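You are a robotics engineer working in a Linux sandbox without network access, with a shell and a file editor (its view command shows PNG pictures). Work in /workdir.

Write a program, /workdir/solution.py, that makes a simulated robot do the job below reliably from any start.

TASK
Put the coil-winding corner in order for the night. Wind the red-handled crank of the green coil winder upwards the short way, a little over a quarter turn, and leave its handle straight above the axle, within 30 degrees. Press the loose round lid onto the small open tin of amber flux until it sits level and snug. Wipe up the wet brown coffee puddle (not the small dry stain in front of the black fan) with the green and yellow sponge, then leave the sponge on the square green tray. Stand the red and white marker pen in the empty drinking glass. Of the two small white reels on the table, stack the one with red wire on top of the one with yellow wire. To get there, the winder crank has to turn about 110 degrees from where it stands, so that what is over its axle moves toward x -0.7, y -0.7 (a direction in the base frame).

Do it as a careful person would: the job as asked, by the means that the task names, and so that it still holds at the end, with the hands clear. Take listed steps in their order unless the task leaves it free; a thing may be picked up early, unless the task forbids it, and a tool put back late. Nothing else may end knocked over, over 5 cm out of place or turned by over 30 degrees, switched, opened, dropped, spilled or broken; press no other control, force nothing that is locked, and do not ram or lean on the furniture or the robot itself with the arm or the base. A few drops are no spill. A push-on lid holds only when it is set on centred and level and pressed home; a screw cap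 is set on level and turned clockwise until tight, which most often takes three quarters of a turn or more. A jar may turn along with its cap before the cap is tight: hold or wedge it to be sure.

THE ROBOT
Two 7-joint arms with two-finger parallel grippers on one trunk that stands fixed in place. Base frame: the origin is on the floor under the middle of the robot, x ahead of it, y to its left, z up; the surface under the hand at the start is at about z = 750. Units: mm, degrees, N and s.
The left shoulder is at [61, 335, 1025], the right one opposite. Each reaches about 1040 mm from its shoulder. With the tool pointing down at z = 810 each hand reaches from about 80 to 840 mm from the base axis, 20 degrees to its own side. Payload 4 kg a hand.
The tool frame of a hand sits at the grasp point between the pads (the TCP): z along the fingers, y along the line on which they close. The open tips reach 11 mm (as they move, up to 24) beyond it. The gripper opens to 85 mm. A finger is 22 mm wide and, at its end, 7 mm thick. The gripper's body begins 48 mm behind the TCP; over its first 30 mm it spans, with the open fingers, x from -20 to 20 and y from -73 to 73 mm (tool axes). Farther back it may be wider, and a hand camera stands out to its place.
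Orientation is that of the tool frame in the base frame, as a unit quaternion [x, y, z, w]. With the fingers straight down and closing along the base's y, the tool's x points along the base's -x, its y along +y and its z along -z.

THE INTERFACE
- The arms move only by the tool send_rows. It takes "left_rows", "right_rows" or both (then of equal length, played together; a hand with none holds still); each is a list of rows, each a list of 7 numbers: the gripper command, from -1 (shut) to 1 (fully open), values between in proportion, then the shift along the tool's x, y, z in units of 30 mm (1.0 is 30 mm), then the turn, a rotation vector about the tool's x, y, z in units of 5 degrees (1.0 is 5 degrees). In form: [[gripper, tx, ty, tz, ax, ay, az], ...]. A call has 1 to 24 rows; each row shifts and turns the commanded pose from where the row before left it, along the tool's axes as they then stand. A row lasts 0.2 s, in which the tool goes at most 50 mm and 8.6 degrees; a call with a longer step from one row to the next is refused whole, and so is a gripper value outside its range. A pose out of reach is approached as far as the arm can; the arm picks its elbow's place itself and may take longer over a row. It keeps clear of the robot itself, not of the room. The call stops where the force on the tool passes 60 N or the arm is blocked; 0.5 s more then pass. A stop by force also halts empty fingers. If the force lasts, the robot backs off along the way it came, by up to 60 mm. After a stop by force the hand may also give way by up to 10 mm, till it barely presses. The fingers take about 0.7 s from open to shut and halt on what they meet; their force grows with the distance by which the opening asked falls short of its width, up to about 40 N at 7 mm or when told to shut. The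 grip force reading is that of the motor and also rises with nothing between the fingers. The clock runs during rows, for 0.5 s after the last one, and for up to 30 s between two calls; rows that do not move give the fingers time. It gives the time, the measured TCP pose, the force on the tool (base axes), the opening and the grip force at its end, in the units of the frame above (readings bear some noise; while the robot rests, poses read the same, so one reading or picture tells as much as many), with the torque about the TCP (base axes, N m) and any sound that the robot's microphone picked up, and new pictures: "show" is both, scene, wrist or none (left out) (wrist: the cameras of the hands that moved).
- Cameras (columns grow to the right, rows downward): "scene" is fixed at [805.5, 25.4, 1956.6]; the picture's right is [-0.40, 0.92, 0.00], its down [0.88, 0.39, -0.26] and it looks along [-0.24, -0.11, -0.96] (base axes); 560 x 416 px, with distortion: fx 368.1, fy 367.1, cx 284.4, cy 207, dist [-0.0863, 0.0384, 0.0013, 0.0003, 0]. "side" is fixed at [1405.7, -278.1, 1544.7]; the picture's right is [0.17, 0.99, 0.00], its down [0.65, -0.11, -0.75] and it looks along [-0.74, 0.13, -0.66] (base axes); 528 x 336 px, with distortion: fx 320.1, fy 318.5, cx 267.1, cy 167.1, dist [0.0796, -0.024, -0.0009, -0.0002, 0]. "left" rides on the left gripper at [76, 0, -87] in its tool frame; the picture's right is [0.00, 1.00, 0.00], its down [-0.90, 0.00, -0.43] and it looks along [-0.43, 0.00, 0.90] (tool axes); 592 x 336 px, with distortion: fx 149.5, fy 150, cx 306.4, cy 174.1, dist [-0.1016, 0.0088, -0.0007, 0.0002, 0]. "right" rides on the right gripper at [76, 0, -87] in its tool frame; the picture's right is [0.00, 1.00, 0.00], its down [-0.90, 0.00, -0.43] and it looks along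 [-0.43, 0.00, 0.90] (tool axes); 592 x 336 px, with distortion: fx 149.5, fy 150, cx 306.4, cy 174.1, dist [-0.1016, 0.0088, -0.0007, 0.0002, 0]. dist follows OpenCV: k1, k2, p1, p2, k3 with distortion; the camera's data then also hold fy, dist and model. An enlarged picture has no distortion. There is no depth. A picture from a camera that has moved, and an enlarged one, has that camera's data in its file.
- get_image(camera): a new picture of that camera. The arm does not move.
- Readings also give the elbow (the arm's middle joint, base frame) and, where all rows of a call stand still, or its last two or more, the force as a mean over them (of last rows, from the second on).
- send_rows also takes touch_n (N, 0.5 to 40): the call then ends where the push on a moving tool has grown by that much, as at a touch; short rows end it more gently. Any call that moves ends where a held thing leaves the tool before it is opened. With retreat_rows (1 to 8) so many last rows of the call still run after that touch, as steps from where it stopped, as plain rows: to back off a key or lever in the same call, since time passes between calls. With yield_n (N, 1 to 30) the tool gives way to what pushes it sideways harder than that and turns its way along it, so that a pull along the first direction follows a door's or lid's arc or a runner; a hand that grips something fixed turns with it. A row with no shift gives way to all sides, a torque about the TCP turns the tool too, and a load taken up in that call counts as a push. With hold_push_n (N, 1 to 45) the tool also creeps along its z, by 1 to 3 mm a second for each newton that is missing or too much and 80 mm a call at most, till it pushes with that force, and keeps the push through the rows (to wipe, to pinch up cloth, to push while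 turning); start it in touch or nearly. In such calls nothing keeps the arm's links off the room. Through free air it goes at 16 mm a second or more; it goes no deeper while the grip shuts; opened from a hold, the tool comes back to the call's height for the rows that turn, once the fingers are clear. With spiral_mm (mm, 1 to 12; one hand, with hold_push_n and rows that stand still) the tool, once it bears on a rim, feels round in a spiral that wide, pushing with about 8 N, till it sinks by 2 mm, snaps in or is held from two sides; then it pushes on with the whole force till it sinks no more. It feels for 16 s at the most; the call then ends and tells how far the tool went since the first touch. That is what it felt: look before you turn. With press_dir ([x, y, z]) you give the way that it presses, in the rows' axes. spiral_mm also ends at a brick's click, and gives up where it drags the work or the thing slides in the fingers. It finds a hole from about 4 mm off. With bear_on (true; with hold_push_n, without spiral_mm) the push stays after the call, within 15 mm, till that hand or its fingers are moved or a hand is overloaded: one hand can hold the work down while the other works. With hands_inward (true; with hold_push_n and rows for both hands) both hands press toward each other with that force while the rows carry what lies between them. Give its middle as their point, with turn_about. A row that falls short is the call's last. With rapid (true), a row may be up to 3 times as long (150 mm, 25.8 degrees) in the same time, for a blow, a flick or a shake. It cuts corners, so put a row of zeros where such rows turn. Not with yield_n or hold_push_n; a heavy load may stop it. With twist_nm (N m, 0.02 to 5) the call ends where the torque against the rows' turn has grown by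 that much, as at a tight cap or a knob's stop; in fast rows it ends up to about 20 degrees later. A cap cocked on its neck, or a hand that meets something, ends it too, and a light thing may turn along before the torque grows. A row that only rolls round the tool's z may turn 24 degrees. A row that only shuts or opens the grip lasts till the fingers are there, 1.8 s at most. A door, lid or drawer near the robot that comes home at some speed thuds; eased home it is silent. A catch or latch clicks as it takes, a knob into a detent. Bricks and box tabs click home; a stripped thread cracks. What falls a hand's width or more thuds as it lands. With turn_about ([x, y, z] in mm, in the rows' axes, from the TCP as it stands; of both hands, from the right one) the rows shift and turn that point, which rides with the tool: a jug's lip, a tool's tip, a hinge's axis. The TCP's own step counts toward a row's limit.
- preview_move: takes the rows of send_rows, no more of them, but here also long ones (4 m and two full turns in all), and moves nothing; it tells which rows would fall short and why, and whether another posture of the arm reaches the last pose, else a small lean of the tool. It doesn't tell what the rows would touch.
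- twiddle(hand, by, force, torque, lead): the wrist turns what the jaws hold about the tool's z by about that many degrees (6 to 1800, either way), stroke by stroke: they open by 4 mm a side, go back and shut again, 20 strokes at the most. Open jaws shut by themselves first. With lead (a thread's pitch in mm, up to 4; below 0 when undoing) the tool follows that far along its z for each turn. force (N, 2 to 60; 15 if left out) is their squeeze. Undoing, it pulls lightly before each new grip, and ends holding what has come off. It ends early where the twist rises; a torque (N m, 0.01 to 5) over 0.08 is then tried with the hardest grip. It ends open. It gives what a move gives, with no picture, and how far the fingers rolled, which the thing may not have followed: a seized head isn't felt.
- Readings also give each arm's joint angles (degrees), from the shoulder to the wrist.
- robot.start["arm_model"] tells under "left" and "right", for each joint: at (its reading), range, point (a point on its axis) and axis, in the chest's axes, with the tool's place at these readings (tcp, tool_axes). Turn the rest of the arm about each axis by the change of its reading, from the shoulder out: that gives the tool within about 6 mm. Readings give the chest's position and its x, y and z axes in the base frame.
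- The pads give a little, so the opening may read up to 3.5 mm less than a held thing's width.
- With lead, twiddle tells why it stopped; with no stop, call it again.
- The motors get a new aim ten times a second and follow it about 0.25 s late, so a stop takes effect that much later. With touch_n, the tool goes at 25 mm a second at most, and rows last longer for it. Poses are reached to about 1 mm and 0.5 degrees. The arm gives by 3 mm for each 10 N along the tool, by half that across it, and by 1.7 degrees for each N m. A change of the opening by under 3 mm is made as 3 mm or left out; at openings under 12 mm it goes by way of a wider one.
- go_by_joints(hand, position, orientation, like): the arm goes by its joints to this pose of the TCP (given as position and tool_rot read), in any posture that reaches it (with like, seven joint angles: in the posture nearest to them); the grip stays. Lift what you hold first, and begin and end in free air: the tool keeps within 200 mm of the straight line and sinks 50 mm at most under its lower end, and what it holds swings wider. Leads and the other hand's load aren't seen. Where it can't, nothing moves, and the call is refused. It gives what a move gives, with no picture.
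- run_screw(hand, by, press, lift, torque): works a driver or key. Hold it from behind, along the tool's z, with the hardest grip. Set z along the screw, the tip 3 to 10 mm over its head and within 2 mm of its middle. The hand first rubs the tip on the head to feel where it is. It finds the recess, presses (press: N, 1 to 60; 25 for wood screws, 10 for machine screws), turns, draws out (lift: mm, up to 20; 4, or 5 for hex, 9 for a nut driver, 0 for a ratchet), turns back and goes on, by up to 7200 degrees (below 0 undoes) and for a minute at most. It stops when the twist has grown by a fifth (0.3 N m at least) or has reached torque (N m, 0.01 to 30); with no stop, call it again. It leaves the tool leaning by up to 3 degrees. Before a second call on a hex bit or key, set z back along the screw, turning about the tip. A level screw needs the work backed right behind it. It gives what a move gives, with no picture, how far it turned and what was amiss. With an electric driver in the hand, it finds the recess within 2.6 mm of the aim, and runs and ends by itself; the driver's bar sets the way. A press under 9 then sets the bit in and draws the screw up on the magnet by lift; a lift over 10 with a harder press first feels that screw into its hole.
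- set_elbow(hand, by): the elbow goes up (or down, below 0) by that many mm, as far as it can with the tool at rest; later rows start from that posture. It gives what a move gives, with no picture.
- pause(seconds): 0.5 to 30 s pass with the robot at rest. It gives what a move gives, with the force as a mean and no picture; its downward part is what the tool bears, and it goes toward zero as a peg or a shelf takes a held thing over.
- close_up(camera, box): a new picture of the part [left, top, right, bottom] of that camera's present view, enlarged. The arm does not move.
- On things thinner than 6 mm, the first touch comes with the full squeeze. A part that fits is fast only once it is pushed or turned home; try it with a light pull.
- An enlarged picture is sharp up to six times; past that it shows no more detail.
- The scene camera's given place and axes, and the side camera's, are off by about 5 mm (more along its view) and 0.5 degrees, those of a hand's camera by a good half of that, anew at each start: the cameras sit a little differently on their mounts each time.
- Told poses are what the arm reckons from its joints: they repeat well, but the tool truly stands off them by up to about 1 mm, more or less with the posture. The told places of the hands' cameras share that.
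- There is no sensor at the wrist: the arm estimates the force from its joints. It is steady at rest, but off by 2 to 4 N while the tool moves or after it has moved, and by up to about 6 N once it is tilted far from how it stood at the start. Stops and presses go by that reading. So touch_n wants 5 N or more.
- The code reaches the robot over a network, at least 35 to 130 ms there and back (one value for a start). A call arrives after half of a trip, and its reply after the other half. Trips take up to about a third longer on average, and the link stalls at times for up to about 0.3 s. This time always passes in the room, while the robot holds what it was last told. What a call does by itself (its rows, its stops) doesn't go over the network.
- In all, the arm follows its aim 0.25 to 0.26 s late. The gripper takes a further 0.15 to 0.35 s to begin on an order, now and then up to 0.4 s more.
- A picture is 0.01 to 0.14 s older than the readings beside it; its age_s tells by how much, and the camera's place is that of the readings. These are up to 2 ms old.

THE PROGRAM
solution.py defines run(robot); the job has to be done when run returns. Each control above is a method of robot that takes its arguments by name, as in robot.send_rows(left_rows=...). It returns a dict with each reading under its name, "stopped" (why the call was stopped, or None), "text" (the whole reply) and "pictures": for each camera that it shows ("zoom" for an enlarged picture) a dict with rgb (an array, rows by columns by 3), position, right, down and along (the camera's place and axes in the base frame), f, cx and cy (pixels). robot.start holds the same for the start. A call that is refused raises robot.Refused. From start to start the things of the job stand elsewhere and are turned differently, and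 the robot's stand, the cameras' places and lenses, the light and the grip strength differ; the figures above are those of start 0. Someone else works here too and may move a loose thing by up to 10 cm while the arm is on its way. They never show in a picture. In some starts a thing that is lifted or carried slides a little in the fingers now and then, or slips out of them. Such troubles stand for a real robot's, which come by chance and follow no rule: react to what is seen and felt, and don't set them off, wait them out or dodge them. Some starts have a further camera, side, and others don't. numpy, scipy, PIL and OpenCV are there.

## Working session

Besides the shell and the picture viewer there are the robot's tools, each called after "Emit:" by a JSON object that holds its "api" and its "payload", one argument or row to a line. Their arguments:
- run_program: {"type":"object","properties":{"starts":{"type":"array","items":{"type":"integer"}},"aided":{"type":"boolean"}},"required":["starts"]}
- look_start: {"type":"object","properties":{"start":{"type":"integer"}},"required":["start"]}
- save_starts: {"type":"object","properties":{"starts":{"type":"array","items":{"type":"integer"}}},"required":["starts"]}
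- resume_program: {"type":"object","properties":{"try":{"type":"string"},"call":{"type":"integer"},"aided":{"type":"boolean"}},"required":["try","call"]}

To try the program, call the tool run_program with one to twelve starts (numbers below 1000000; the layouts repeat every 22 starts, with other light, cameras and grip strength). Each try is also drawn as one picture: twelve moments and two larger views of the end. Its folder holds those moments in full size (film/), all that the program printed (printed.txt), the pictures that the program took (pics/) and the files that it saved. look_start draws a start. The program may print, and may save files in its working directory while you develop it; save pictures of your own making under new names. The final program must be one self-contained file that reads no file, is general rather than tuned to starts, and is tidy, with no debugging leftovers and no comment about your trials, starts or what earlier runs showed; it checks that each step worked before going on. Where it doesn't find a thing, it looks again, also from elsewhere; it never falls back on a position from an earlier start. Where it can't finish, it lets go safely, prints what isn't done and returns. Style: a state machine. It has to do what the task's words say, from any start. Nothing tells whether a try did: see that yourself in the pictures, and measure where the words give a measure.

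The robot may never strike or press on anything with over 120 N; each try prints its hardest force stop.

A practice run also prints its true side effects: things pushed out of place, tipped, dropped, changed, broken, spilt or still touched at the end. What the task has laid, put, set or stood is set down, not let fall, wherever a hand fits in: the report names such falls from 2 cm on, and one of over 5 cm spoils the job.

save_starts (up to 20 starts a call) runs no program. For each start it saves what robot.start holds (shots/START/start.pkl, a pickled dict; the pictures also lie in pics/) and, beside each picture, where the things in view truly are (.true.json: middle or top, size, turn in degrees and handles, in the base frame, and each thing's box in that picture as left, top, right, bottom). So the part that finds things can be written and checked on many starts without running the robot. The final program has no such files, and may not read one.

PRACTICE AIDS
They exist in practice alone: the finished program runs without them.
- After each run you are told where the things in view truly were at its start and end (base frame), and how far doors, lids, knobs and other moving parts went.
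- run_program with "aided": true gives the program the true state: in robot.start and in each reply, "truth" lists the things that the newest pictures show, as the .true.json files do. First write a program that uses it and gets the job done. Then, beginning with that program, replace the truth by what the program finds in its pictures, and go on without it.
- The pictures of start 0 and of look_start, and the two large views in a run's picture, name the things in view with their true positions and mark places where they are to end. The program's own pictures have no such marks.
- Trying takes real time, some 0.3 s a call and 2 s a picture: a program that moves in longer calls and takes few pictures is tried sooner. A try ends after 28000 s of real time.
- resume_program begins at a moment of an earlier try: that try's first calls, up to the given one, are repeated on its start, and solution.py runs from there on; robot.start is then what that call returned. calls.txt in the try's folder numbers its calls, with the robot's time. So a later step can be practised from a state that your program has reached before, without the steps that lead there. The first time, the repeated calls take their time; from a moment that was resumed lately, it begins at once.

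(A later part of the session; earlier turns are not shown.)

```bash
cd /workdir; ls; wc -l src/*.py; ls runs 2>/dev/null | tail -5
```

```text
bak
dev
pics
runs
shots
solution.py
src
start0
view
    15 src/00_head.py
   109 src/10_geometry.py
    86 src/20_arm.py
   273 src/25_hand.py
   242 src/30_things.py
   314 src/40_plans.py
   266 src/45_pictures.py
   110 src/48_looks.py
   111 src/50_cameras.py
   275 src/55_eyes.py
   418 src/60_job.py
  2219 total
016_start85
016_start86
016_start87
016_start93
016_start96
```

```bash
cd /workdir; cat src/60_job.py
```

```text
# ---------------------------------------------------------------- the job

class State(Enum):
    BEGIN = auto()
    SURVEY = auto()
    CONFIRM = auto()
    SEARCH = auto()
    CHOOSE = auto()
    TURN_CRANK = auto()
    TAKE_LID = auto()
    SET_LID = auto()
    PRESS_LID = auto()
    TAKE_SPONGE = auto()
    WIPE = auto()
    FETCH_SPONGE = auto()
    LEAVE_SPONGE = auto()
    TAKE_PEN = auto()
    STAND_PEN = auto()
    TAKE_REEL = auto()
    STACK_REEL = auto()
    RECOVER = auto()
    REVIEW = auto()
    FINISH = auto()
    END = auto()


# The chores in their order: the state that begins each, and the thing that it needs in the hand.
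Chore = namedtuple("Chore", "words state thing")
CHORES = CRANK, LID, COFFEE, SPONGE, PEN, STACK = (
    Chore("wind the crank up", State.TURN_CRANK, None),
    Chore("press the lid onto the tin", State.TAKE_LID, "lid"),
    Chore("wipe up the coffee", State.TAKE_SPONGE, "sponge"),
    Chore("leave the sponge on the tray", State.FETCH_SPONGE, "sponge"),
    Chore("stand the pen in the glass", State.TAKE_PEN, "pen"),
    Chore("stack the red reel on the yellow one", State.TAKE_REEL, "red reel"))
# Where a setback leads, if not to RECOVER.
AFTER_SETBACK = {State.BEGIN: State.SURVEY, State.SURVEY: State.CONFIRM, State.CONFIRM: State.CONFIRM,
                 State.SEARCH: State.SEARCH, State.RECOVER: State.SURVEY, State.FINISH: State.END}
TRIES, SEARCHES = 7, 30
SMALL_SHIFT = 8.0
SEATED_LID_TOP = TABLE + 25.0
FEW_DROPS = 8
LOOKOUTS = [(x, y) for x, y in product((420.0, 680.0), (-170.0, 170.0, -500.0, 500.0))]


class Job:
    """The state machine. Each state is a method that returns the next state or raises a Setback."""

    def __init__(self, robot):
        self.link = Link(robot)
        self.hands = [Hand(self.link, side) for side in ("left", "right")]
        self.bench = Bench([hand.linkage.shoulder for hand in self.hands])
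        self.eyes = Eyes(self.link, self.hands, self.bench)
        self.hand = self.hands[0]
        self.way_back = []
        self.tries = dict.fromkeys(CHORES, 0)
        self.searches_left, self.searched = SEARCHES, []
        self.lid_felt_seated = self.reviewed = False

    def run(self):
        state = State.BEGIN
        while state is not State.END:
            try:
                state = getattr(self, state.name.lower())()
            except Setback as setback:
                print(f"{state.name}: {setback}")
                state = AFTER_SETBACK.get(state, State.RECOVER)
        for chore in CHORES:
            if not self.is_done(chore):
                print(f"Not done: {chore.words}")

    def is_done(self, chore):
        if chore is CRANK:
            return abs(self.bench.crank) < 15
        if chore is COFFEE:
            return self.eyes.spill_zone is not None and len(self.bench.wet) <= FEW_DROPS
        if chore is LID:
            return self.lid_felt_seated or "snap" in self.link.heard
        return self.bench.is_home(chore.thing)

    # -- states

    def begin(self):
        self.eyes.get_bearings()
        return State.SURVEY

    def survey(self):
        self.searched = []
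        for hand in self.hands:
            self.park(hand)
        self.eyes.survey()
        return State.CONFIRM

    def confirm(self):
        while self.eyes.doubtful:
            self.inspect(self.eyes.doubtful.pop())
        return State.SEARCH

    def search(self):
        """Looks for what is missing from one more place: where it was last seen, by the other things, or elsewhere."""
        bench, eyes = self.bench, self.eyes
        places = [bench.last_seen[name] for name in eyes.missing() if name in bench.last_seen]
        places += [pose.p for pose in bench.poses.values()] + LOOKOUTS
        places = [place for place in places if all(apart(place, other) > 150 for other in self.searched)]
        if eyes.has_found_all() or self.hand.load:
            return State.CHOOSE
        if not (places and self.searches_left):
            eyes.ruled_out.clear()
            return State.CHOOSE
        self.searched.append(places[0])
        self.searches_left -= 1
        if self.hover(at_height(places[0], 1020.0), self.hands):
            eyes.look_about(self.hand, places[0])
        return State.CONFIRM

    def choose(self):
        if self.is_done(LID):
            self.eyes.let_be("tin")
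        for chore in CHORES:
            if not self.is_done(chore) and self.tries[chore] < TRIES:
                self.tries[chore] += 1
                self.reviewed = False
                return State.RECOVER if self.hand.load and self.hand.load.name != chore.thing else chore.state
        return State.FINISH if self.reviewed else State.REVIEW

    def turn_crank(self):
        bench = self.bench
        self.inspect("winder")
        if self.is_done(CRANK):
            return State.CHOOSE
        plan = plan_crank(self.hands, bench)
        if plan is None:
            raise Setback("no hand can get at the crank")
        hand, grip, posture = plan
        self.use(hand).set_opening(CRANK_OPENING)
        arc = crank_arc(bench, grip, 6.0)
        hand.travel([drawn_back(arc[0], 90)] + arc, posture, bench.room())
        self.way_back = [drawn_back(arc[0], 90)]
        hand.move(drawn_back(arc[0], 36))
        if hand.feel(arc[0]):
            raise Setback("the fingers met something beside the crank's handle")
        hand.set_opening(12.0)
        if not 13 < hand.width < 23:
            raise Setback("the crank's handle is not between the fingers")
        hand.play(arc[1:], touch_n=25.0)
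        self.way_back = [drawn_back(hand.pose, 70)]
        bench.crank = crank_angle(bench.poses["winder"], chained(hand.pose, inverted(grip)).p)
        hand.set_opening(CRANK_OPENING)
        self.back_out()
        self.inspect("winder")
        return State.CHOOSE

    def take_lid(self):
        self.take("lid")
        self.link.heard = ""
        return State.SET_LID

    def set_lid(self):
        self.set_home(leeway=6.0, beyond=12.0, force=21.0)
        return State.CHOOSE if self.is_done(LID) else State.PRESS_LID

    def press_lid(self):
        """Presses on the middle of the lid with the shut fingers, which also tells how high it sits."""
        hand = self.hand
        top = at_height(self.bench.poses["lid"].p, SEATED_LID_TOP + fingertip(0.0))
        hand.set_opening(0.0)
        if not self.hover(top + 35 * UP, [hand]):
            raise Setback("the fingers cannot get over the lid")
        seated = Pose(top, hand.pose.R)
        self.way_back = [shifted(seated, 60 * UP)]
        hand.move(shifted(seated, 14 * UP), within=1.0)
        hand.feel(shifted(seated, -14 * UP), force=30.0, step=0.8)
        self.lid_felt_seated = abs(hand.pose.p[2] - top[2]) < 1.5
        self.back_out()
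        hand.set_opening(KINDS["lid"].opening)
        self.check("lid")
        return State.CHOOSE

    def take_sponge(self):
        if self.eyes.spill_zone is None:
            raise Setback("the coffee has not been found")
        self.take("sponge", wiping_stops(self.bench))
        return State.WIPE

    def wipe(self):
        hand, bench = self.hand, self.bench
        self.see_wet_places()
        wet = bench.wet
        for count in range(3):
            stroke = plan_stroke(hand, bench, wet) if len(wet) > FEW_DROPS else None
            if stroke is None:
                break
            self.rub(stroke)
            wet = stroke.missed
        if wet is not bench.wet:
            self.see_wet_places()
        return State.CHOOSE

    def fetch_sponge(self):
        self.take("sponge")
        return State.LEAVE_SPONGE

    def leave_sponge(self):
        self.set_home(leeway=7.0, beyond=6.0)
        return State.CHOOSE

    def take_pen(self):
        self.take("pen")
        return State.STAND_PEN

    def stand_pen(self):
        self.set_home(leeway=30.0, beyond=25.0)
        return State.CHOOSE

    def take_reel(self):
        if not self.hand.load:
            for name in reversed(REELS):
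                self.inspect(name, least_slant=35.0)
            if not self.eyes.tell_reels_apart():
                raise Setback("the colours of the reels' wires do not show")
        self.take("red reel")
        return State.STACK_REEL

    def stack_reel(self):
        self.set_home(leeway=7.0, beyond=8.0)
        return State.CHOOSE

    def recover(self):
        """Gets the hand free and empty."""
        hand = self.hand
        if not hand.load and hand.reading("finger_force") > 2:
            hand.set_opening(min(hand.width + 16, 85.0))
        self.back_out()
        if hand.load:
            self.put_back()
        return State.SURVEY

    def review(self):
        """Looks over all of the work again, as a later step may have upset an earlier one."""
        self.reviewed = True
        return State.SURVEY

    def finish(self):
        if self.hand.load:
            self.put_back()
        for hand in self.hands:
            self.park(hand)
        return State.END

    # -- going and looking

    def use(self, hand):
        """Makes this the working hand, with the other one out of its way."""
        if hand is not self.hand:
            self.park(self.hand)
            self.hand = hand
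        return hand

    def park(self, hand):
        place = hand.linkage.shoulder + [360.0, 170.0 * np.sign(hand.linkage.shoulder[1]), 75.0]
        if np.linalg.norm(hand.pose.p - place) > 10 and (vantage := plan_hover([hand], self.bench, place)):
            hand.travel([vantage.pose], vantage.posture, self.bench.room())

    def hover(self, place, hands):
        """Brings one of these hands to a place, pointing down. Returns whether one can get there."""
        vantage = plan_hover(hands, self.bench, place)
        if vantage:
            self.go_to(vantage)
        return bool(vantage)

    def go_to(self, vantage):
        self.use(vantage.hand).travel([vantage.pose], vantage.posture, self.bench.room())

    def back_out(self):
        way, self.way_back = self.way_back, []
        if way:
            self.hand.move(*way, step=12.0, within=6.0)

    def inspect(self, name, attitudes=None, least_slant=0.0):
        """Takes a close look at a thing, and another if it was not where it was thought to be."""
        hands = [self.hand] if self.hand.load else self.hands
        for _ in range(3):
            self.go_to(plan_view(hands, self.bench, name, self.bench.landmarks(name), attitudes, least_slant))
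            if self.eyes.relocate(name, self.hand) < 30:
                return

    def check(self, name):
        self.inspect(name)
        if not self.bench.is_home(name):
            raise Setback(f"the {name} does not sit well with the {HOMES[name]}")

    def see_wet_places(self):
        if len(self.bench.wet):
            self.go_to(plan_view([self.hand], self.bench, "coffee", self.bench.wet[::len(self.bench.wet) // 60 + 1]))
            self.eyes.note_wet_places(self.eyes.cameras[self.hand])

    # -- handling things

    def take(self, name, on_the_way=()):
        """Picks a thing up, with the hand and the grip that also suit the place where it belongs."""
        if self.hand.load:
            return
        bench, kind = self.bench, KINDS[name]
        visit = self.approach(name, on_the_way)
        hand = visit.hand
        hand.move(visit.short_of_goal(False, 34.0)[-1], within=1.0)
        if hand.feel(visit.goal) and not hand.is_at(visit.goal, 4.0):
            raise Setback(f"the fingers met something beside the {name}")
        hand.set_opening(kind.squeeze)
        if not kind.held_at(hand.width, hand.reading("finger_force")):
            raise Setback(f"the {name} is not between the fingers")
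        bench.forget(name)
        hand.load = Load(name, shifted(visit.load.pose, kind.sag * UP))
        self.way_back = visit.way_out(True)
        self.back_out()
        self.eyes.look_in_hand(hand)

    def approach(self, name, on_the_way):
        """Brings open fingers close to a thing, starting afresh whenever it turns out to have been moved."""
        bench = self.bench
        for _ in range(5):
            visit = plan_transfer(self.hands, source_stop(bench, name), home_stop(bench, name), on_the_way)
            if visit is None:
                for doubted in (name, HOMES[name]):
                    self.inspect(doubted)
                raise Setback(f"no hand can get at the {name}")
            hand = self.use(visit.hand)
            hand.set_opening(KINDS[name].opening)
            hand.travel(visit.way_in(False), visit.posture, bench.room())
            if self.eyes.relocate(name, hand) > SMALL_SHIFT:
                continue
            visit = source_stop(bench, name).corrected(visit, visit.load)
            self.way_back = visit.way_out(False)
            hand.move(*visit.short_of_goal(False, 38.0), step=15.0)
            if self.eyes.relocate(name, hand) <= SMALL_SHIFT:
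                return source_stop(bench, name).corrected(visit, visit.load)
            self.back_out()
        raise Setback(f"the {name} does not stay put")

    def bring_home(self):
        """Carries the load to just above its place, which it looks at first."""
        hand, bench, name = self.hand, self.bench, self.hand.load.name
        for _ in range(5):
            visit = home_stop(bench, name).best_visit(hand, inverted(hand.load.pose))
            if visit is None:
                raise Setback(f"the {hand.side} hand cannot get at the {HOMES[name]}")
            was = bench.poses[HOMES[name]]
            self.inspect(HOMES[name], None if name == "pen" else visit.goal.R[None])
            if shift_between(HOMES[name], was, bench.poses[HOMES[name]]) > SMALL_SHIFT:
                continue
            visit = home_stop(bench, name).corrected(visit, hand.load)
            hand.travel(visit.way_in(True), visit.posture, bench.room())
            self.eyes.look_in_hand(hand)
            shift = self.eyes.relocate(HOMES[name], hand)
            fresh = home_stop(bench, name).corrected(visit, hand.load)
            if shift <= SMALL_SHIFT and angle_between(fresh.goal.R, visit.goal.R) < 8 and np.linalg.norm(fresh.goal.p - visit.goal.p) < 12:
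                self.way_back = fresh.way_out(True)
                hand.move(*fresh.short_of_goal(True, 45.0)[:-1], step=12.0, within=1.0)
                return fresh
        raise Setback(f"the {name} and the {HOMES[name]} do not stay put")

    def lower(self, visit, leeway, beyond, force):
        """Lowers the load until it bears on something, which must be no more than `leeway` above where it should."""
        hand = self.hand
        if hand.feel(shifted(visit.goal, leeway * UP)):
            raise Setback(f"the {visit.load.name} met something on its way down")
        hand.feel(shifted(visit.goal, -beyond * UP), force=force, step=0.8 if force > 10 else 1.2)

    def set_home(self, leeway, beyond, force=5.0):
        visit = self.bring_home()
        self.lower(visit, leeway, beyond, force)
        self.let_go(visit)
        self.check(visit.load.name)

    def let_go(self, visit):
        hand = self.hand
        load, hand.load = hand.load, None
        self.bench.poses[load.name] = chained(hand.pose, load.pose)
        self.way_back = [shifted(hand.pose, offset) for offset in visit.empty_way]
        hand.set_opening(KINDS[load.name].release)
        if load.name == "sponge":
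            # The tray's wall leaves the fingers little room; above it they can let the sponge spring back fully.
            hand.move(shifted(hand.pose, 8 * UP))
            hand.set_opening(85.0)
        self.back_out()

    def put_back(self):
        """Sets the load down on a free part of the table; a reel that has swung round may have to lie on its side."""
        hand, name = self.hand, self.hand.load.name
        self.eyes.look_in_hand(hand)
        for rest in (UPRIGHT, ON_ITS_SIDE) if name in REELS else (UPRIGHT,):
            if visit := free_stop(self.bench, name, hand.pose.p, rest).best_visit(hand, inverted(hand.load.pose)):
                hand.travel(visit.way_in(True), visit.posture, self.bench.room())
                hand.feel(shifted(visit.goal, -15 * UP), force=5.0, step=1.5)
                self.let_go(visit)
                self.bench.forget(name)
                return
        raise Setback(f"there is no place for the {name}")

    def rub(self, stroke):
        """Wipes there and back, with the sponge pressed lightly onto the table."""
        hand = self.hand
        hand.travel([shifted(stroke.start, 35 * UP), stroke.start, stroke.end], stroke.posture, self.bench.room())
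        self.way_back = [shifted(stroke.start, 45 * UP)]
        if not hand.feel(shifted(stroke.start, 6 * UP)):
            hand.feel(shifted(stroke.start, -8 * UP), force=5.0, step=1.0)
        sink = (hand.pose.p[2] - stroke.start.p[2]) * UP
        for end in (stroke.end, stroke.start):
            if hand.play(hand.path([shifted(end, sink)], 10.0)):
                raise Setback("the sponge met something")
        self.back_out()
        self.eyes.look_in_hand(hand)


def run(robot):
    Job(robot).run()
```

```bash
cd /workdir; cat src/50_cameras.py src/55_eyes.py
```

```text
# ---------------------------------------------------------------- cameras

def table_grid(step, low=(160, -1250), high=(1080, 1250)):
    x, y = np.meshgrid(np.arange(low[0], high[0], step), np.arange(low[1], high[1], step), indexing="ij")
    return np.dstack([x, y, np.full(x.shape, TABLE)])


class Camera:
    """A camera of the robot. `mount` is its pose in the room or, if it rides on a hand, in the tool frame."""

    def __init__(self, link, name, hand=None):
        picture = link.robot.start["pictures"][name]
        self.link, self.name, self.hand = link, name, hand
        self.size = np.array(picture["rgb"].shape[1::-1])
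        self.lens = np.array([[picture["f"], 0, picture["cx"]], [0, picture.get("fy", picture["f"]), picture["cy"]], [0, 0, 1]])
        self.distortion = np.array(picture.get("dist", np.zeros(5)), float)
        self.table = table_tones(picture["rgb"])
        told = Pose(np.array(picture["position"]), np.column_stack([picture[axis] for axis in ("right", "down", "along")]))
        self.mount = chained(inverted(hand.pose), told) if hand else told

    @property
    def pose(self):
        return chained(self.hand.pose, self.mount) if self.hand else self.mount

    def places_in_picture(self, points):
        """Where those of the points show that are in the camera's field, as shares of the picture's width and height."""
        local = (points.reshape(-1, 3) - self.pose.p) @ self.pose.R
        local = local[np.hypot(local[:, 0], local[:, 1]) < 2.2 * local[:, 2]]
        if not len(local):
            return np.zeros((0, 2))
        places = cv2.projectPoints(local, np.zeros(3), np.zeros(3), self.lens, self.distortion)[0][:, 0] / self.size
        return places[((places > 0) & (places < 1)).all(1)]

    def enlarged(self, corner, side):
        box = np.concatenate([corner * self.size, (corner + side) * self.size]).round().astype(int)
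        picture = self.link.call("close_up", camera=self.name, box=box.tolist())["pictures"]["zoom"]
        return View(tones_of(picture["rgb"]) - self.table, self.pose, picture["f"], (picture["cx"] - 0.5, picture["cy"] - 0.5))

    def view(self, points, tile=1.0):
        """A view of these points, put together from enlargements of at most the share `tile` of the picture, or None."""
        places = self.places_in_picture(points)
        if not len(places):
            return None
        middle, extent = (places.min(0) + places.max(0)) / 2, np.ptp(places, axis=0)
        side = np.clip(extent.max(), 1 / 6, tile)
        rest = np.maximum(extent - side, 0)
        offsets = [np.linspace(-length / 2, length / 2, int(np.ceil(length / side / 0.92)) + 1) for length in rest]
        corners = [np.clip(middle + offset - side / 2, 0, 1 - side) for offset in np.array(list(product(*offsets)))]
        return stitched([self.enlarged(corner, side) for corner in corners
                         if (np.abs(places - corner - side / 2) <= side / 2 + 0.01).all(1).any()])

    def close_up(self, points, margin):
        return self.view(points[:, None] + margin * AXES)

    def calibrate(self):
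        """Corrects the mount of a hand's camera by where it shows the open fingers."""
        pose, pads = self.hand.pose, pad_look(self.hand.width)
        view = self.close_up(placed(pose, outline_points(pads)), 9.0)
        match = fit(view, pads, pose, (5, 5, 5, 0, 0, 0), pivot=pose)
        if match.outline > 0.4:
            self.mount = shifted(self.mount, (pose.p - match.pose.p) @ pose.R)

    def align(self, seen, true):
        """Corrects the mount of a fixed camera, given where it has shown some points and where they truly are."""
        def slopes(mount, points):
            local = (points - mount.p) @ mount.R
            return local[:, :2] / local[:, 2:]

        def moved(move):
            return chained(self.mount, Pose(move[:3], Rotation.from_rotvec(move[3:], degrees=True).as_matrix()))

        def misfits(move):
            off = (slopes(moved(move), true) - slopes(self.mount, seen)) * np.linalg.norm(true - self.mount.p, axis=1, keepdims=True)
            return np.concatenate([off.ravel() / 2.0, move / [6, 6, 12, 0.6, 0.6, 0.6]])

        self.mount = moved(optimize.least_squares(misfits, np.zeros(6), loss="soft_l1").x)


class Clutter:
    """How high other things may stand on each spot of the table: up to where a picture has shown bare wood behind them."""

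    CELL, TALLEST = 5.0, 190.0

    def __init__(self):
        self.spots = table_grid(self.CELL)
        self.heights = np.full(self.spots.shape[:2], self.TALLEST)
        self.field = None

    def carve(self, view):
        bare = cv2.morphologyEx(view.colour("wood"), cv2.MORPH_CLOSE, np.ones((3, 3), np.uint8))
        for height in np.arange(0.0, self.TALLEST, self.CELL):
            self.heights[(view.read(bare, self.spots + height * UP) > 0.6) & (self.heights > height)] = height

    def leave_out(self, spots):
        """Clears spots that are known to hold something else."""
        self.heights[spots] = 0.0

    def settle(self):
        """Works out the distances from the clutter as it is now known."""
        free = np.arange(0.0, self.TALLEST + 60, self.CELL) >= self.heights[..., None]
        self.field = ((ndimage.distance_transform_edt(free) - 1) * self.CELL).astype(np.float32)

    def distance(self, points):
        if self.field is None:
            return points[..., 2] - TABLE - self.TALLEST
        cells = (points - self.spots[0, 0]) / self.CELL
        nearest = np.clip(cells, 0, np.array(self.field.shape) - 1)
        inside = ndimage.map_coordinates(self.field, nearest.reshape(-1, 3).T, order=1).reshape(points.shape[:-1])
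        return inside + np.maximum(cells - nearest, 0)[..., 2] * self.CELL


# ---------------------------------------------------------------- keeping track of the things

IN_SIGHT = 0.25


def is_good(name, match):
    """Whether to believe a match. The winder has more parts than its look tells of."""
    return match.share > IN_SIGHT and match.worth > (0.3 if name == "winder" else 0.42)


def is_sure(name, match):
    """Whether a match from afar is too good to be one with something else."""
    return match.share > 0.6 and match.worth > {"winder": 0.45, "pen": 0.68}.get(name, 0.58)


def is_round_from_above(name, pose):
    return len(KINDS[name].alike) > 4 and abs(pose.R[2, 2]) > 0.9


def shift_between(name, a, b):
    """How far a thing moves from one pose to another."""
    points = KINDS[name].middle[None] if is_round_from_above(name, a) else KINDS[name].points
    return np.linalg.norm(placed(a, points) - placed(b, points), axis=1).max()


class Eyes:
    """Keeps what is known about the bench in step with what the cameras show."""

    def __init__(self, link, hands, bench):
        self.hands, self.bench = hands, bench
        self.overhead = Camera(link, "scene")
        self.cameras = {hand: Camera(link, hand.side, hand) for hand in hands}
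        self.spots = table_grid(8.0)
        self.aligned = False
        self.spill_zone = None
        self.wanted = list(LOOKS)
        self.doubtful = []
        self.ruled_out = []
        self.redness = dict.fromkeys(REELS, 0.0)

    def in_reach(self, spots):
        return np.any([np.linalg.norm(spots - hand.linkage.shoulder, axis=-1) < 1000 for hand in self.hands], 0)

    def missing(self):
        held = [hand.load.name for hand in self.hands if hand.load]
        return [name for name in self.wanted if name not in self.bench.poses and name not in held]

    def let_be(self, *names):
        """Stops keeping track of things that are finished with."""
        self.wanted = [name for name in self.wanted if name not in names]

    def has_found_all(self):
        return not self.missing() and self.spill_zone is not None

    def sight(self, camera, name=None):
        """A test of which points a camera sees, past the arms and the things other than the named one."""
        eye, hand, solids = camera.pose.p, camera.hand, self.bench.room(name, "glass").solids
        solids += [solid for other in self.hands if other is not hand for solid in other.solids()]

        def in_sight(points):
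            hidden = hidden_by(solids, eye, points)
            if hand:
                load = hand.load if hand.load and hand.load.name != name else None
                hidden |= hidden_by_hand(camera.mount.p, (points - hand.pose.p) @ hand.pose.R, hand.width, load)
            return ~hidden

        return in_sight

    # -- from afar

    def get_bearings(self):
        for camera in self.cameras.values():
            camera.calibrate()
        self.glance_round()

    def glance_round(self):
        for camera in self.cameras.values():
            near = np.linalg.norm(self.spots - camera.pose.p, axis=-1) < 800
            if view := camera.view(self.spots[near & self.in_reach(self.spots)], 0.8):
                self.bench.clutter.carve(view)

    def survey(self):
        """Takes stock from above, and notes which things need a closer look."""
        bench, camera = self.bench, self.overhead
        view = camera.view(self.spots[self.in_reach(self.spots)], 0.36)
        if not self.aligned:
            self.align(view)
            self.glance_round()
        self.doubtful = [name for name in self.wanted if name in bench.poses and not self.is_still_there(name, view)]
        for name in [name for name in self.doubtful if name != "winder" and not bench.is_over_home(name)]:
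            bench.forget(name)
            self.doubtful.remove(name)
        self.look_for_missing(camera, view)
        if self.spill_zone is not None:
            self.note_wet_places(camera, view)
        self.note_clutter(view)

    def note_clutter(self, view):
        clutter = self.bench.clutter
        clutter.carve(view)
        clutter.leave_out(hidden_by(self.bench.room().solids, self.overhead.pose.p, clutter.spots, 8.0))
        clutter.settle()

    def align(self, view):
        """Corrects the fixed camera, and this view of it, by the hands' cameras, which tell places more truly."""
        pairs = []
        for name in self.missing():
            self.look_for(name, self.overhead, view)
        for name, pose in self.bench.poses.items():
            match = self.close_look(name, pose, self.best_camera(name), 26.0)
            if match.worth > 0.55 and match.share > 0.75:
                pairs.append((pose.p, match.pose.p))
        if pairs:
            self.overhead.align(*np.array(pairs).swapaxes(0, 1))
        view.camera, self.aligned = self.overhead.pose, True
        self.bench.poses.clear()
        self.redness = dict.fromkeys(REELS, 0.0)

    def best_camera(self, name):
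        points = self.bench.landmarks(name)

        def worth(camera):
            seen = points[self.sight(camera, name)(points)]
            return len(camera.places_in_picture(seen)) / len(points) - np.linalg.norm(points[0] - camera.pose.p) / 1000

        return max(self.cameras.values(), key=worth)

    def is_still_there(self, name, view):
        """Whether the view shows a thing where it is thought to be. A hidden thing counts as unmoved, but for the crank."""
        pose = self.bench.poses[name]
        match = self.fit_near(name, pose, view, self.sight(self.overhead, name), 5.0)
        if match.share < 0.5:
            return name != "winder"
        if name == "winder":
            crank = find_crank(view, match.pose, self.bench.crank)
            return crank is not None and abs(wrap(crank - self.bench.crank)) < 8
        return is_good(name, match) and apart(middle_of(name, pose), middle_of(name, match.pose)) < 7

    def look_about(self, hand, place):
        """Looks for all that is missing around a place, with a hand's camera."""
        camera = self.cameras[hand]
        if view := camera.view(self.spots[np.linalg.norm(self.spots - at_height(place, TABLE), axis=-1) < 280], 0.5):
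            self.look_for_missing(camera, view)
            self.note_clutter(view)

    def look_for_missing(self, camera, view):
        for name in self.missing():
            match = self.look_for(name, camera, view)
            if name in self.bench.poses and not is_sure(name, match):
                self.doubtful.append(name)
        if self.spill_zone is None:
            spots = table_grid(3.0)
            puddle = find_puddle(view, spots, self.in_reach(spots) & self.sight(camera)(spots))
            if len(puddle):
                self.bench.wet = puddle
                self.spill_zone = table_grid(2.0, puddle.min(0) - 60, puddle.max(0) + 60)
                self.bench.clutter.leave_out(spatial.KDTree(puddle).query(self.bench.clutter.spots, distance_upper_bound=15)[0] < 15)

    def look_for(self, name, camera, view, reaches=(170.0, np.inf)):
        """Searches a view for a thing, first where it was last seen."""
        bench, in_sight = self.bench, self.sight(camera, name)
        free = self.in_reach(self.spots)
        for solid in bench.room(name).solids + [drum(place, 22, 200) for other, place in self.ruled_out if other == name]:
            free &= solid_distance(solid, self.spots + 5 * UP) > 6
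        last = bench.last_seen.get(name)
        for reach in reaches if last is not None else [np.inf]:
            near = last is None or np.linalg.norm(self.spots - at_height(last, TABLE), axis=-1) < reach
            match = search(view, name, self.spots, free & near, in_sight)
            if not is_good(name, match) and last is not None and HOMES.get(name) in bench.poses:
                match = self.fit_at_home(name, view, in_sight)
            if is_good(name, match):
                bench.poses[name] = match.pose
                self.note_wire(name, view, match, in_sight)
                return match
        return NO_MATCH

    # -- from close by

    def fit_near(self, name, pose, view, in_sight, play):
        """Matches a thing near a pose. On the table it can only slide and turn; on its home it may also lean."""
        spin = 0 if is_round_from_above(name, pose) or abs(pose.R[2, 0]) > 0.7 else min(play, 3 if name == "winder" else 10)
        is_lifted = placed(pose, KINDS[name].points)[:, 2].min() > TABLE + 1 or self.bench.is_over_home(name)
        spans = (play, play, 4, 6, 6, spin) if is_lifted else (play, play, 0, 0, 0, spin)
        return fit(view, LOOKS[name], pose, spans, in_sight, Pose(middle_of(name, pose), np.eye(3)))

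    def fit_at_home(self, name, view, in_sight):
        poses = home_poses(self.bench, name)
        starts = [among(poses, i) for i in range(2 if name == "sponge" else 1)]
        if name == "pen":
            pivot = standing(self.bench.poses["glass"].p, z=TABLE + 55)
            starts += [chained(Pose(pivot.p, turn(2, yaw) @ turn(1, lean)), chained(inverted(pivot), starts[0]))
                       for yaw in range(0, 360, 30) for lean in (18, 32)]
        return best_fit(view, LOOKS[name], starts, (10, 10, 5, 10, 10, 15 * (name == "sponge")), in_sight)

    def close_look(self, name, pose, camera, play=11.0):
        points = np.vstack([solid_points(solid) for solid in self.bench.solids(name)])
        view = camera.close_up(points, play + (25 if name == "pen" and self.bench.is_over_home(name) else 6))
        if view is None:
            return NO_MATCH
        in_sight = self.sight(camera, name)
        match = self.fit_near(name, pose, view, in_sight, play)
        if self.bench.is_over_home(name) and match.share > IN_SIGHT and not is_good(name, match):
            match = self.fit_at_home(name, view, in_sight)
        if name == "winder" and is_good(name, match) and self.aligned:
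            match = self.with_crank(view, match, in_sight)
        self.note_wire(name, view, match, in_sight)
        return match

    def with_crank(self, view, match, in_sight):
        """Reads the crank's angle, and matches the winder again with its handle.

        Seen from above, the angle shows well only near the top; elsewhere the expected one stands if it fits.
        """
        bench = self.bench
        crank = find_crank(view, match.pose, bench.crank)
        if crank is None:
            raise Setback("the crank's handle is not to be seen")
        if abs(crank) < 45 or abs(wrap(crank - bench.crank)) > 16:
            bench.crank = crank
        return fit(view, LOOKS["winder"] + handle_look(bench.crank), match.pose, (5, 5, 0, 0, 0, 2), in_sight)

    def relocate(self, name, hand):
        """Looks at a thing with a hand's camera, and returns how far it has moved. A hidden thing counts as unmoved."""
        bench, camera = self.bench, self.cameras[hand]
        was = bench.poses[name]
        match = self.close_look(name, was, camera)
        if match.share <= IN_SIGHT:
            return 0.0
        # A pen that has moved along itself still matches its old place fairly well.
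        if is_good(name, match) and (name != "pen" or match.worth > 0.58):
            bench.poses[name] = match.pose
            return shift_between(name, was, match.pose)
        bench.forget(name)
        view = camera.view(self.spots[np.linalg.norm(self.spots - at_height(was.p, TABLE), axis=-1) < 170], 0.8)
        if view and (pose := self.look_for(name, camera, view, [130.0]).pose) and is_good(name, self.close_look(name, pose, camera)):
            return np.inf
        bench.poses.pop(name, None)
        self.ruled_out.append((name, bench.last_seen[name]))
        raise Setback(f"the {name} is not where it was")

    def look_in_hand(self, hand):
        """Finds out how the load sits between the fingers, which leave it free to slide and to swing between them."""
        camera, tool, name = self.cameras[hand], hand.pose, hand.load.name
        pose, in_sight = chained(tool, hand.load.pose), self.sight(camera, name)
        points = placed(pose, KINDS[name].points)
        match = fit(camera.close_up(points, 10.0), HELD_LOOKS[name], pose, (4, 1.5, 3, 1, 4, 1), in_sight, tool)
        if match.worth < 0.6:
            starts = [chained(tool, chained(Pose(np.array([x, 0.0, z]), turn(1, swing)), hand.load.pose))
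                      for x in (-16, 0, 16) for z in (-8, 4, 16, 28) for swing in range(-90, 91, 15)]
            other = best_fit(camera.close_up(points, 35.0), HELD_LOOKS[name], starts, (9, 1.5, 7, 2, 9, 2), in_sight, tool)
            match = other if other.worth > match.worth + 0.1 else match
        if is_good(name, match):
            hand.load = Load(name, chained(inverted(tool), match.pose))

    def note_wire(self, name, view, match, in_sight):
        if name in REELS and is_good(name, match):
            self.redness[name] += redness(view, match.pose, in_sight)

    def tell_reels_apart(self):
        """Gives each reel the name that its wire has shown. Returns whether that is clear."""
        red, yellow = (self.redness[name] for name in REELS)
        if yellow > red:
            self.redness = dict(zip(REELS, (yellow, red)))
            self.bench.poses.update(zip(REELS, [self.bench.poses[name] for name in reversed(REELS)]))
        return abs(red - yellow) > 0.08

    def note_wet_places(self, camera, view=None):
        """Looks where the table is still wet. What is hidden stays as it was."""
        zone = self.spill_zone
        if view := view or camera.view(zone, 0.7):
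            was_wet = spatial.KDTree(self.bench.wet).query(zone, distance_upper_bound=1.9)[0] < 1.9
            wet = np.where(view.shows(zone) & self.sight(camera)(zone), view.read(view.colour("coffee"), zone) > 0.5, was_wet)
            self.bench.wet = zone[ndimage.binary_opening(wet, np.ones((2, 2)))]
```

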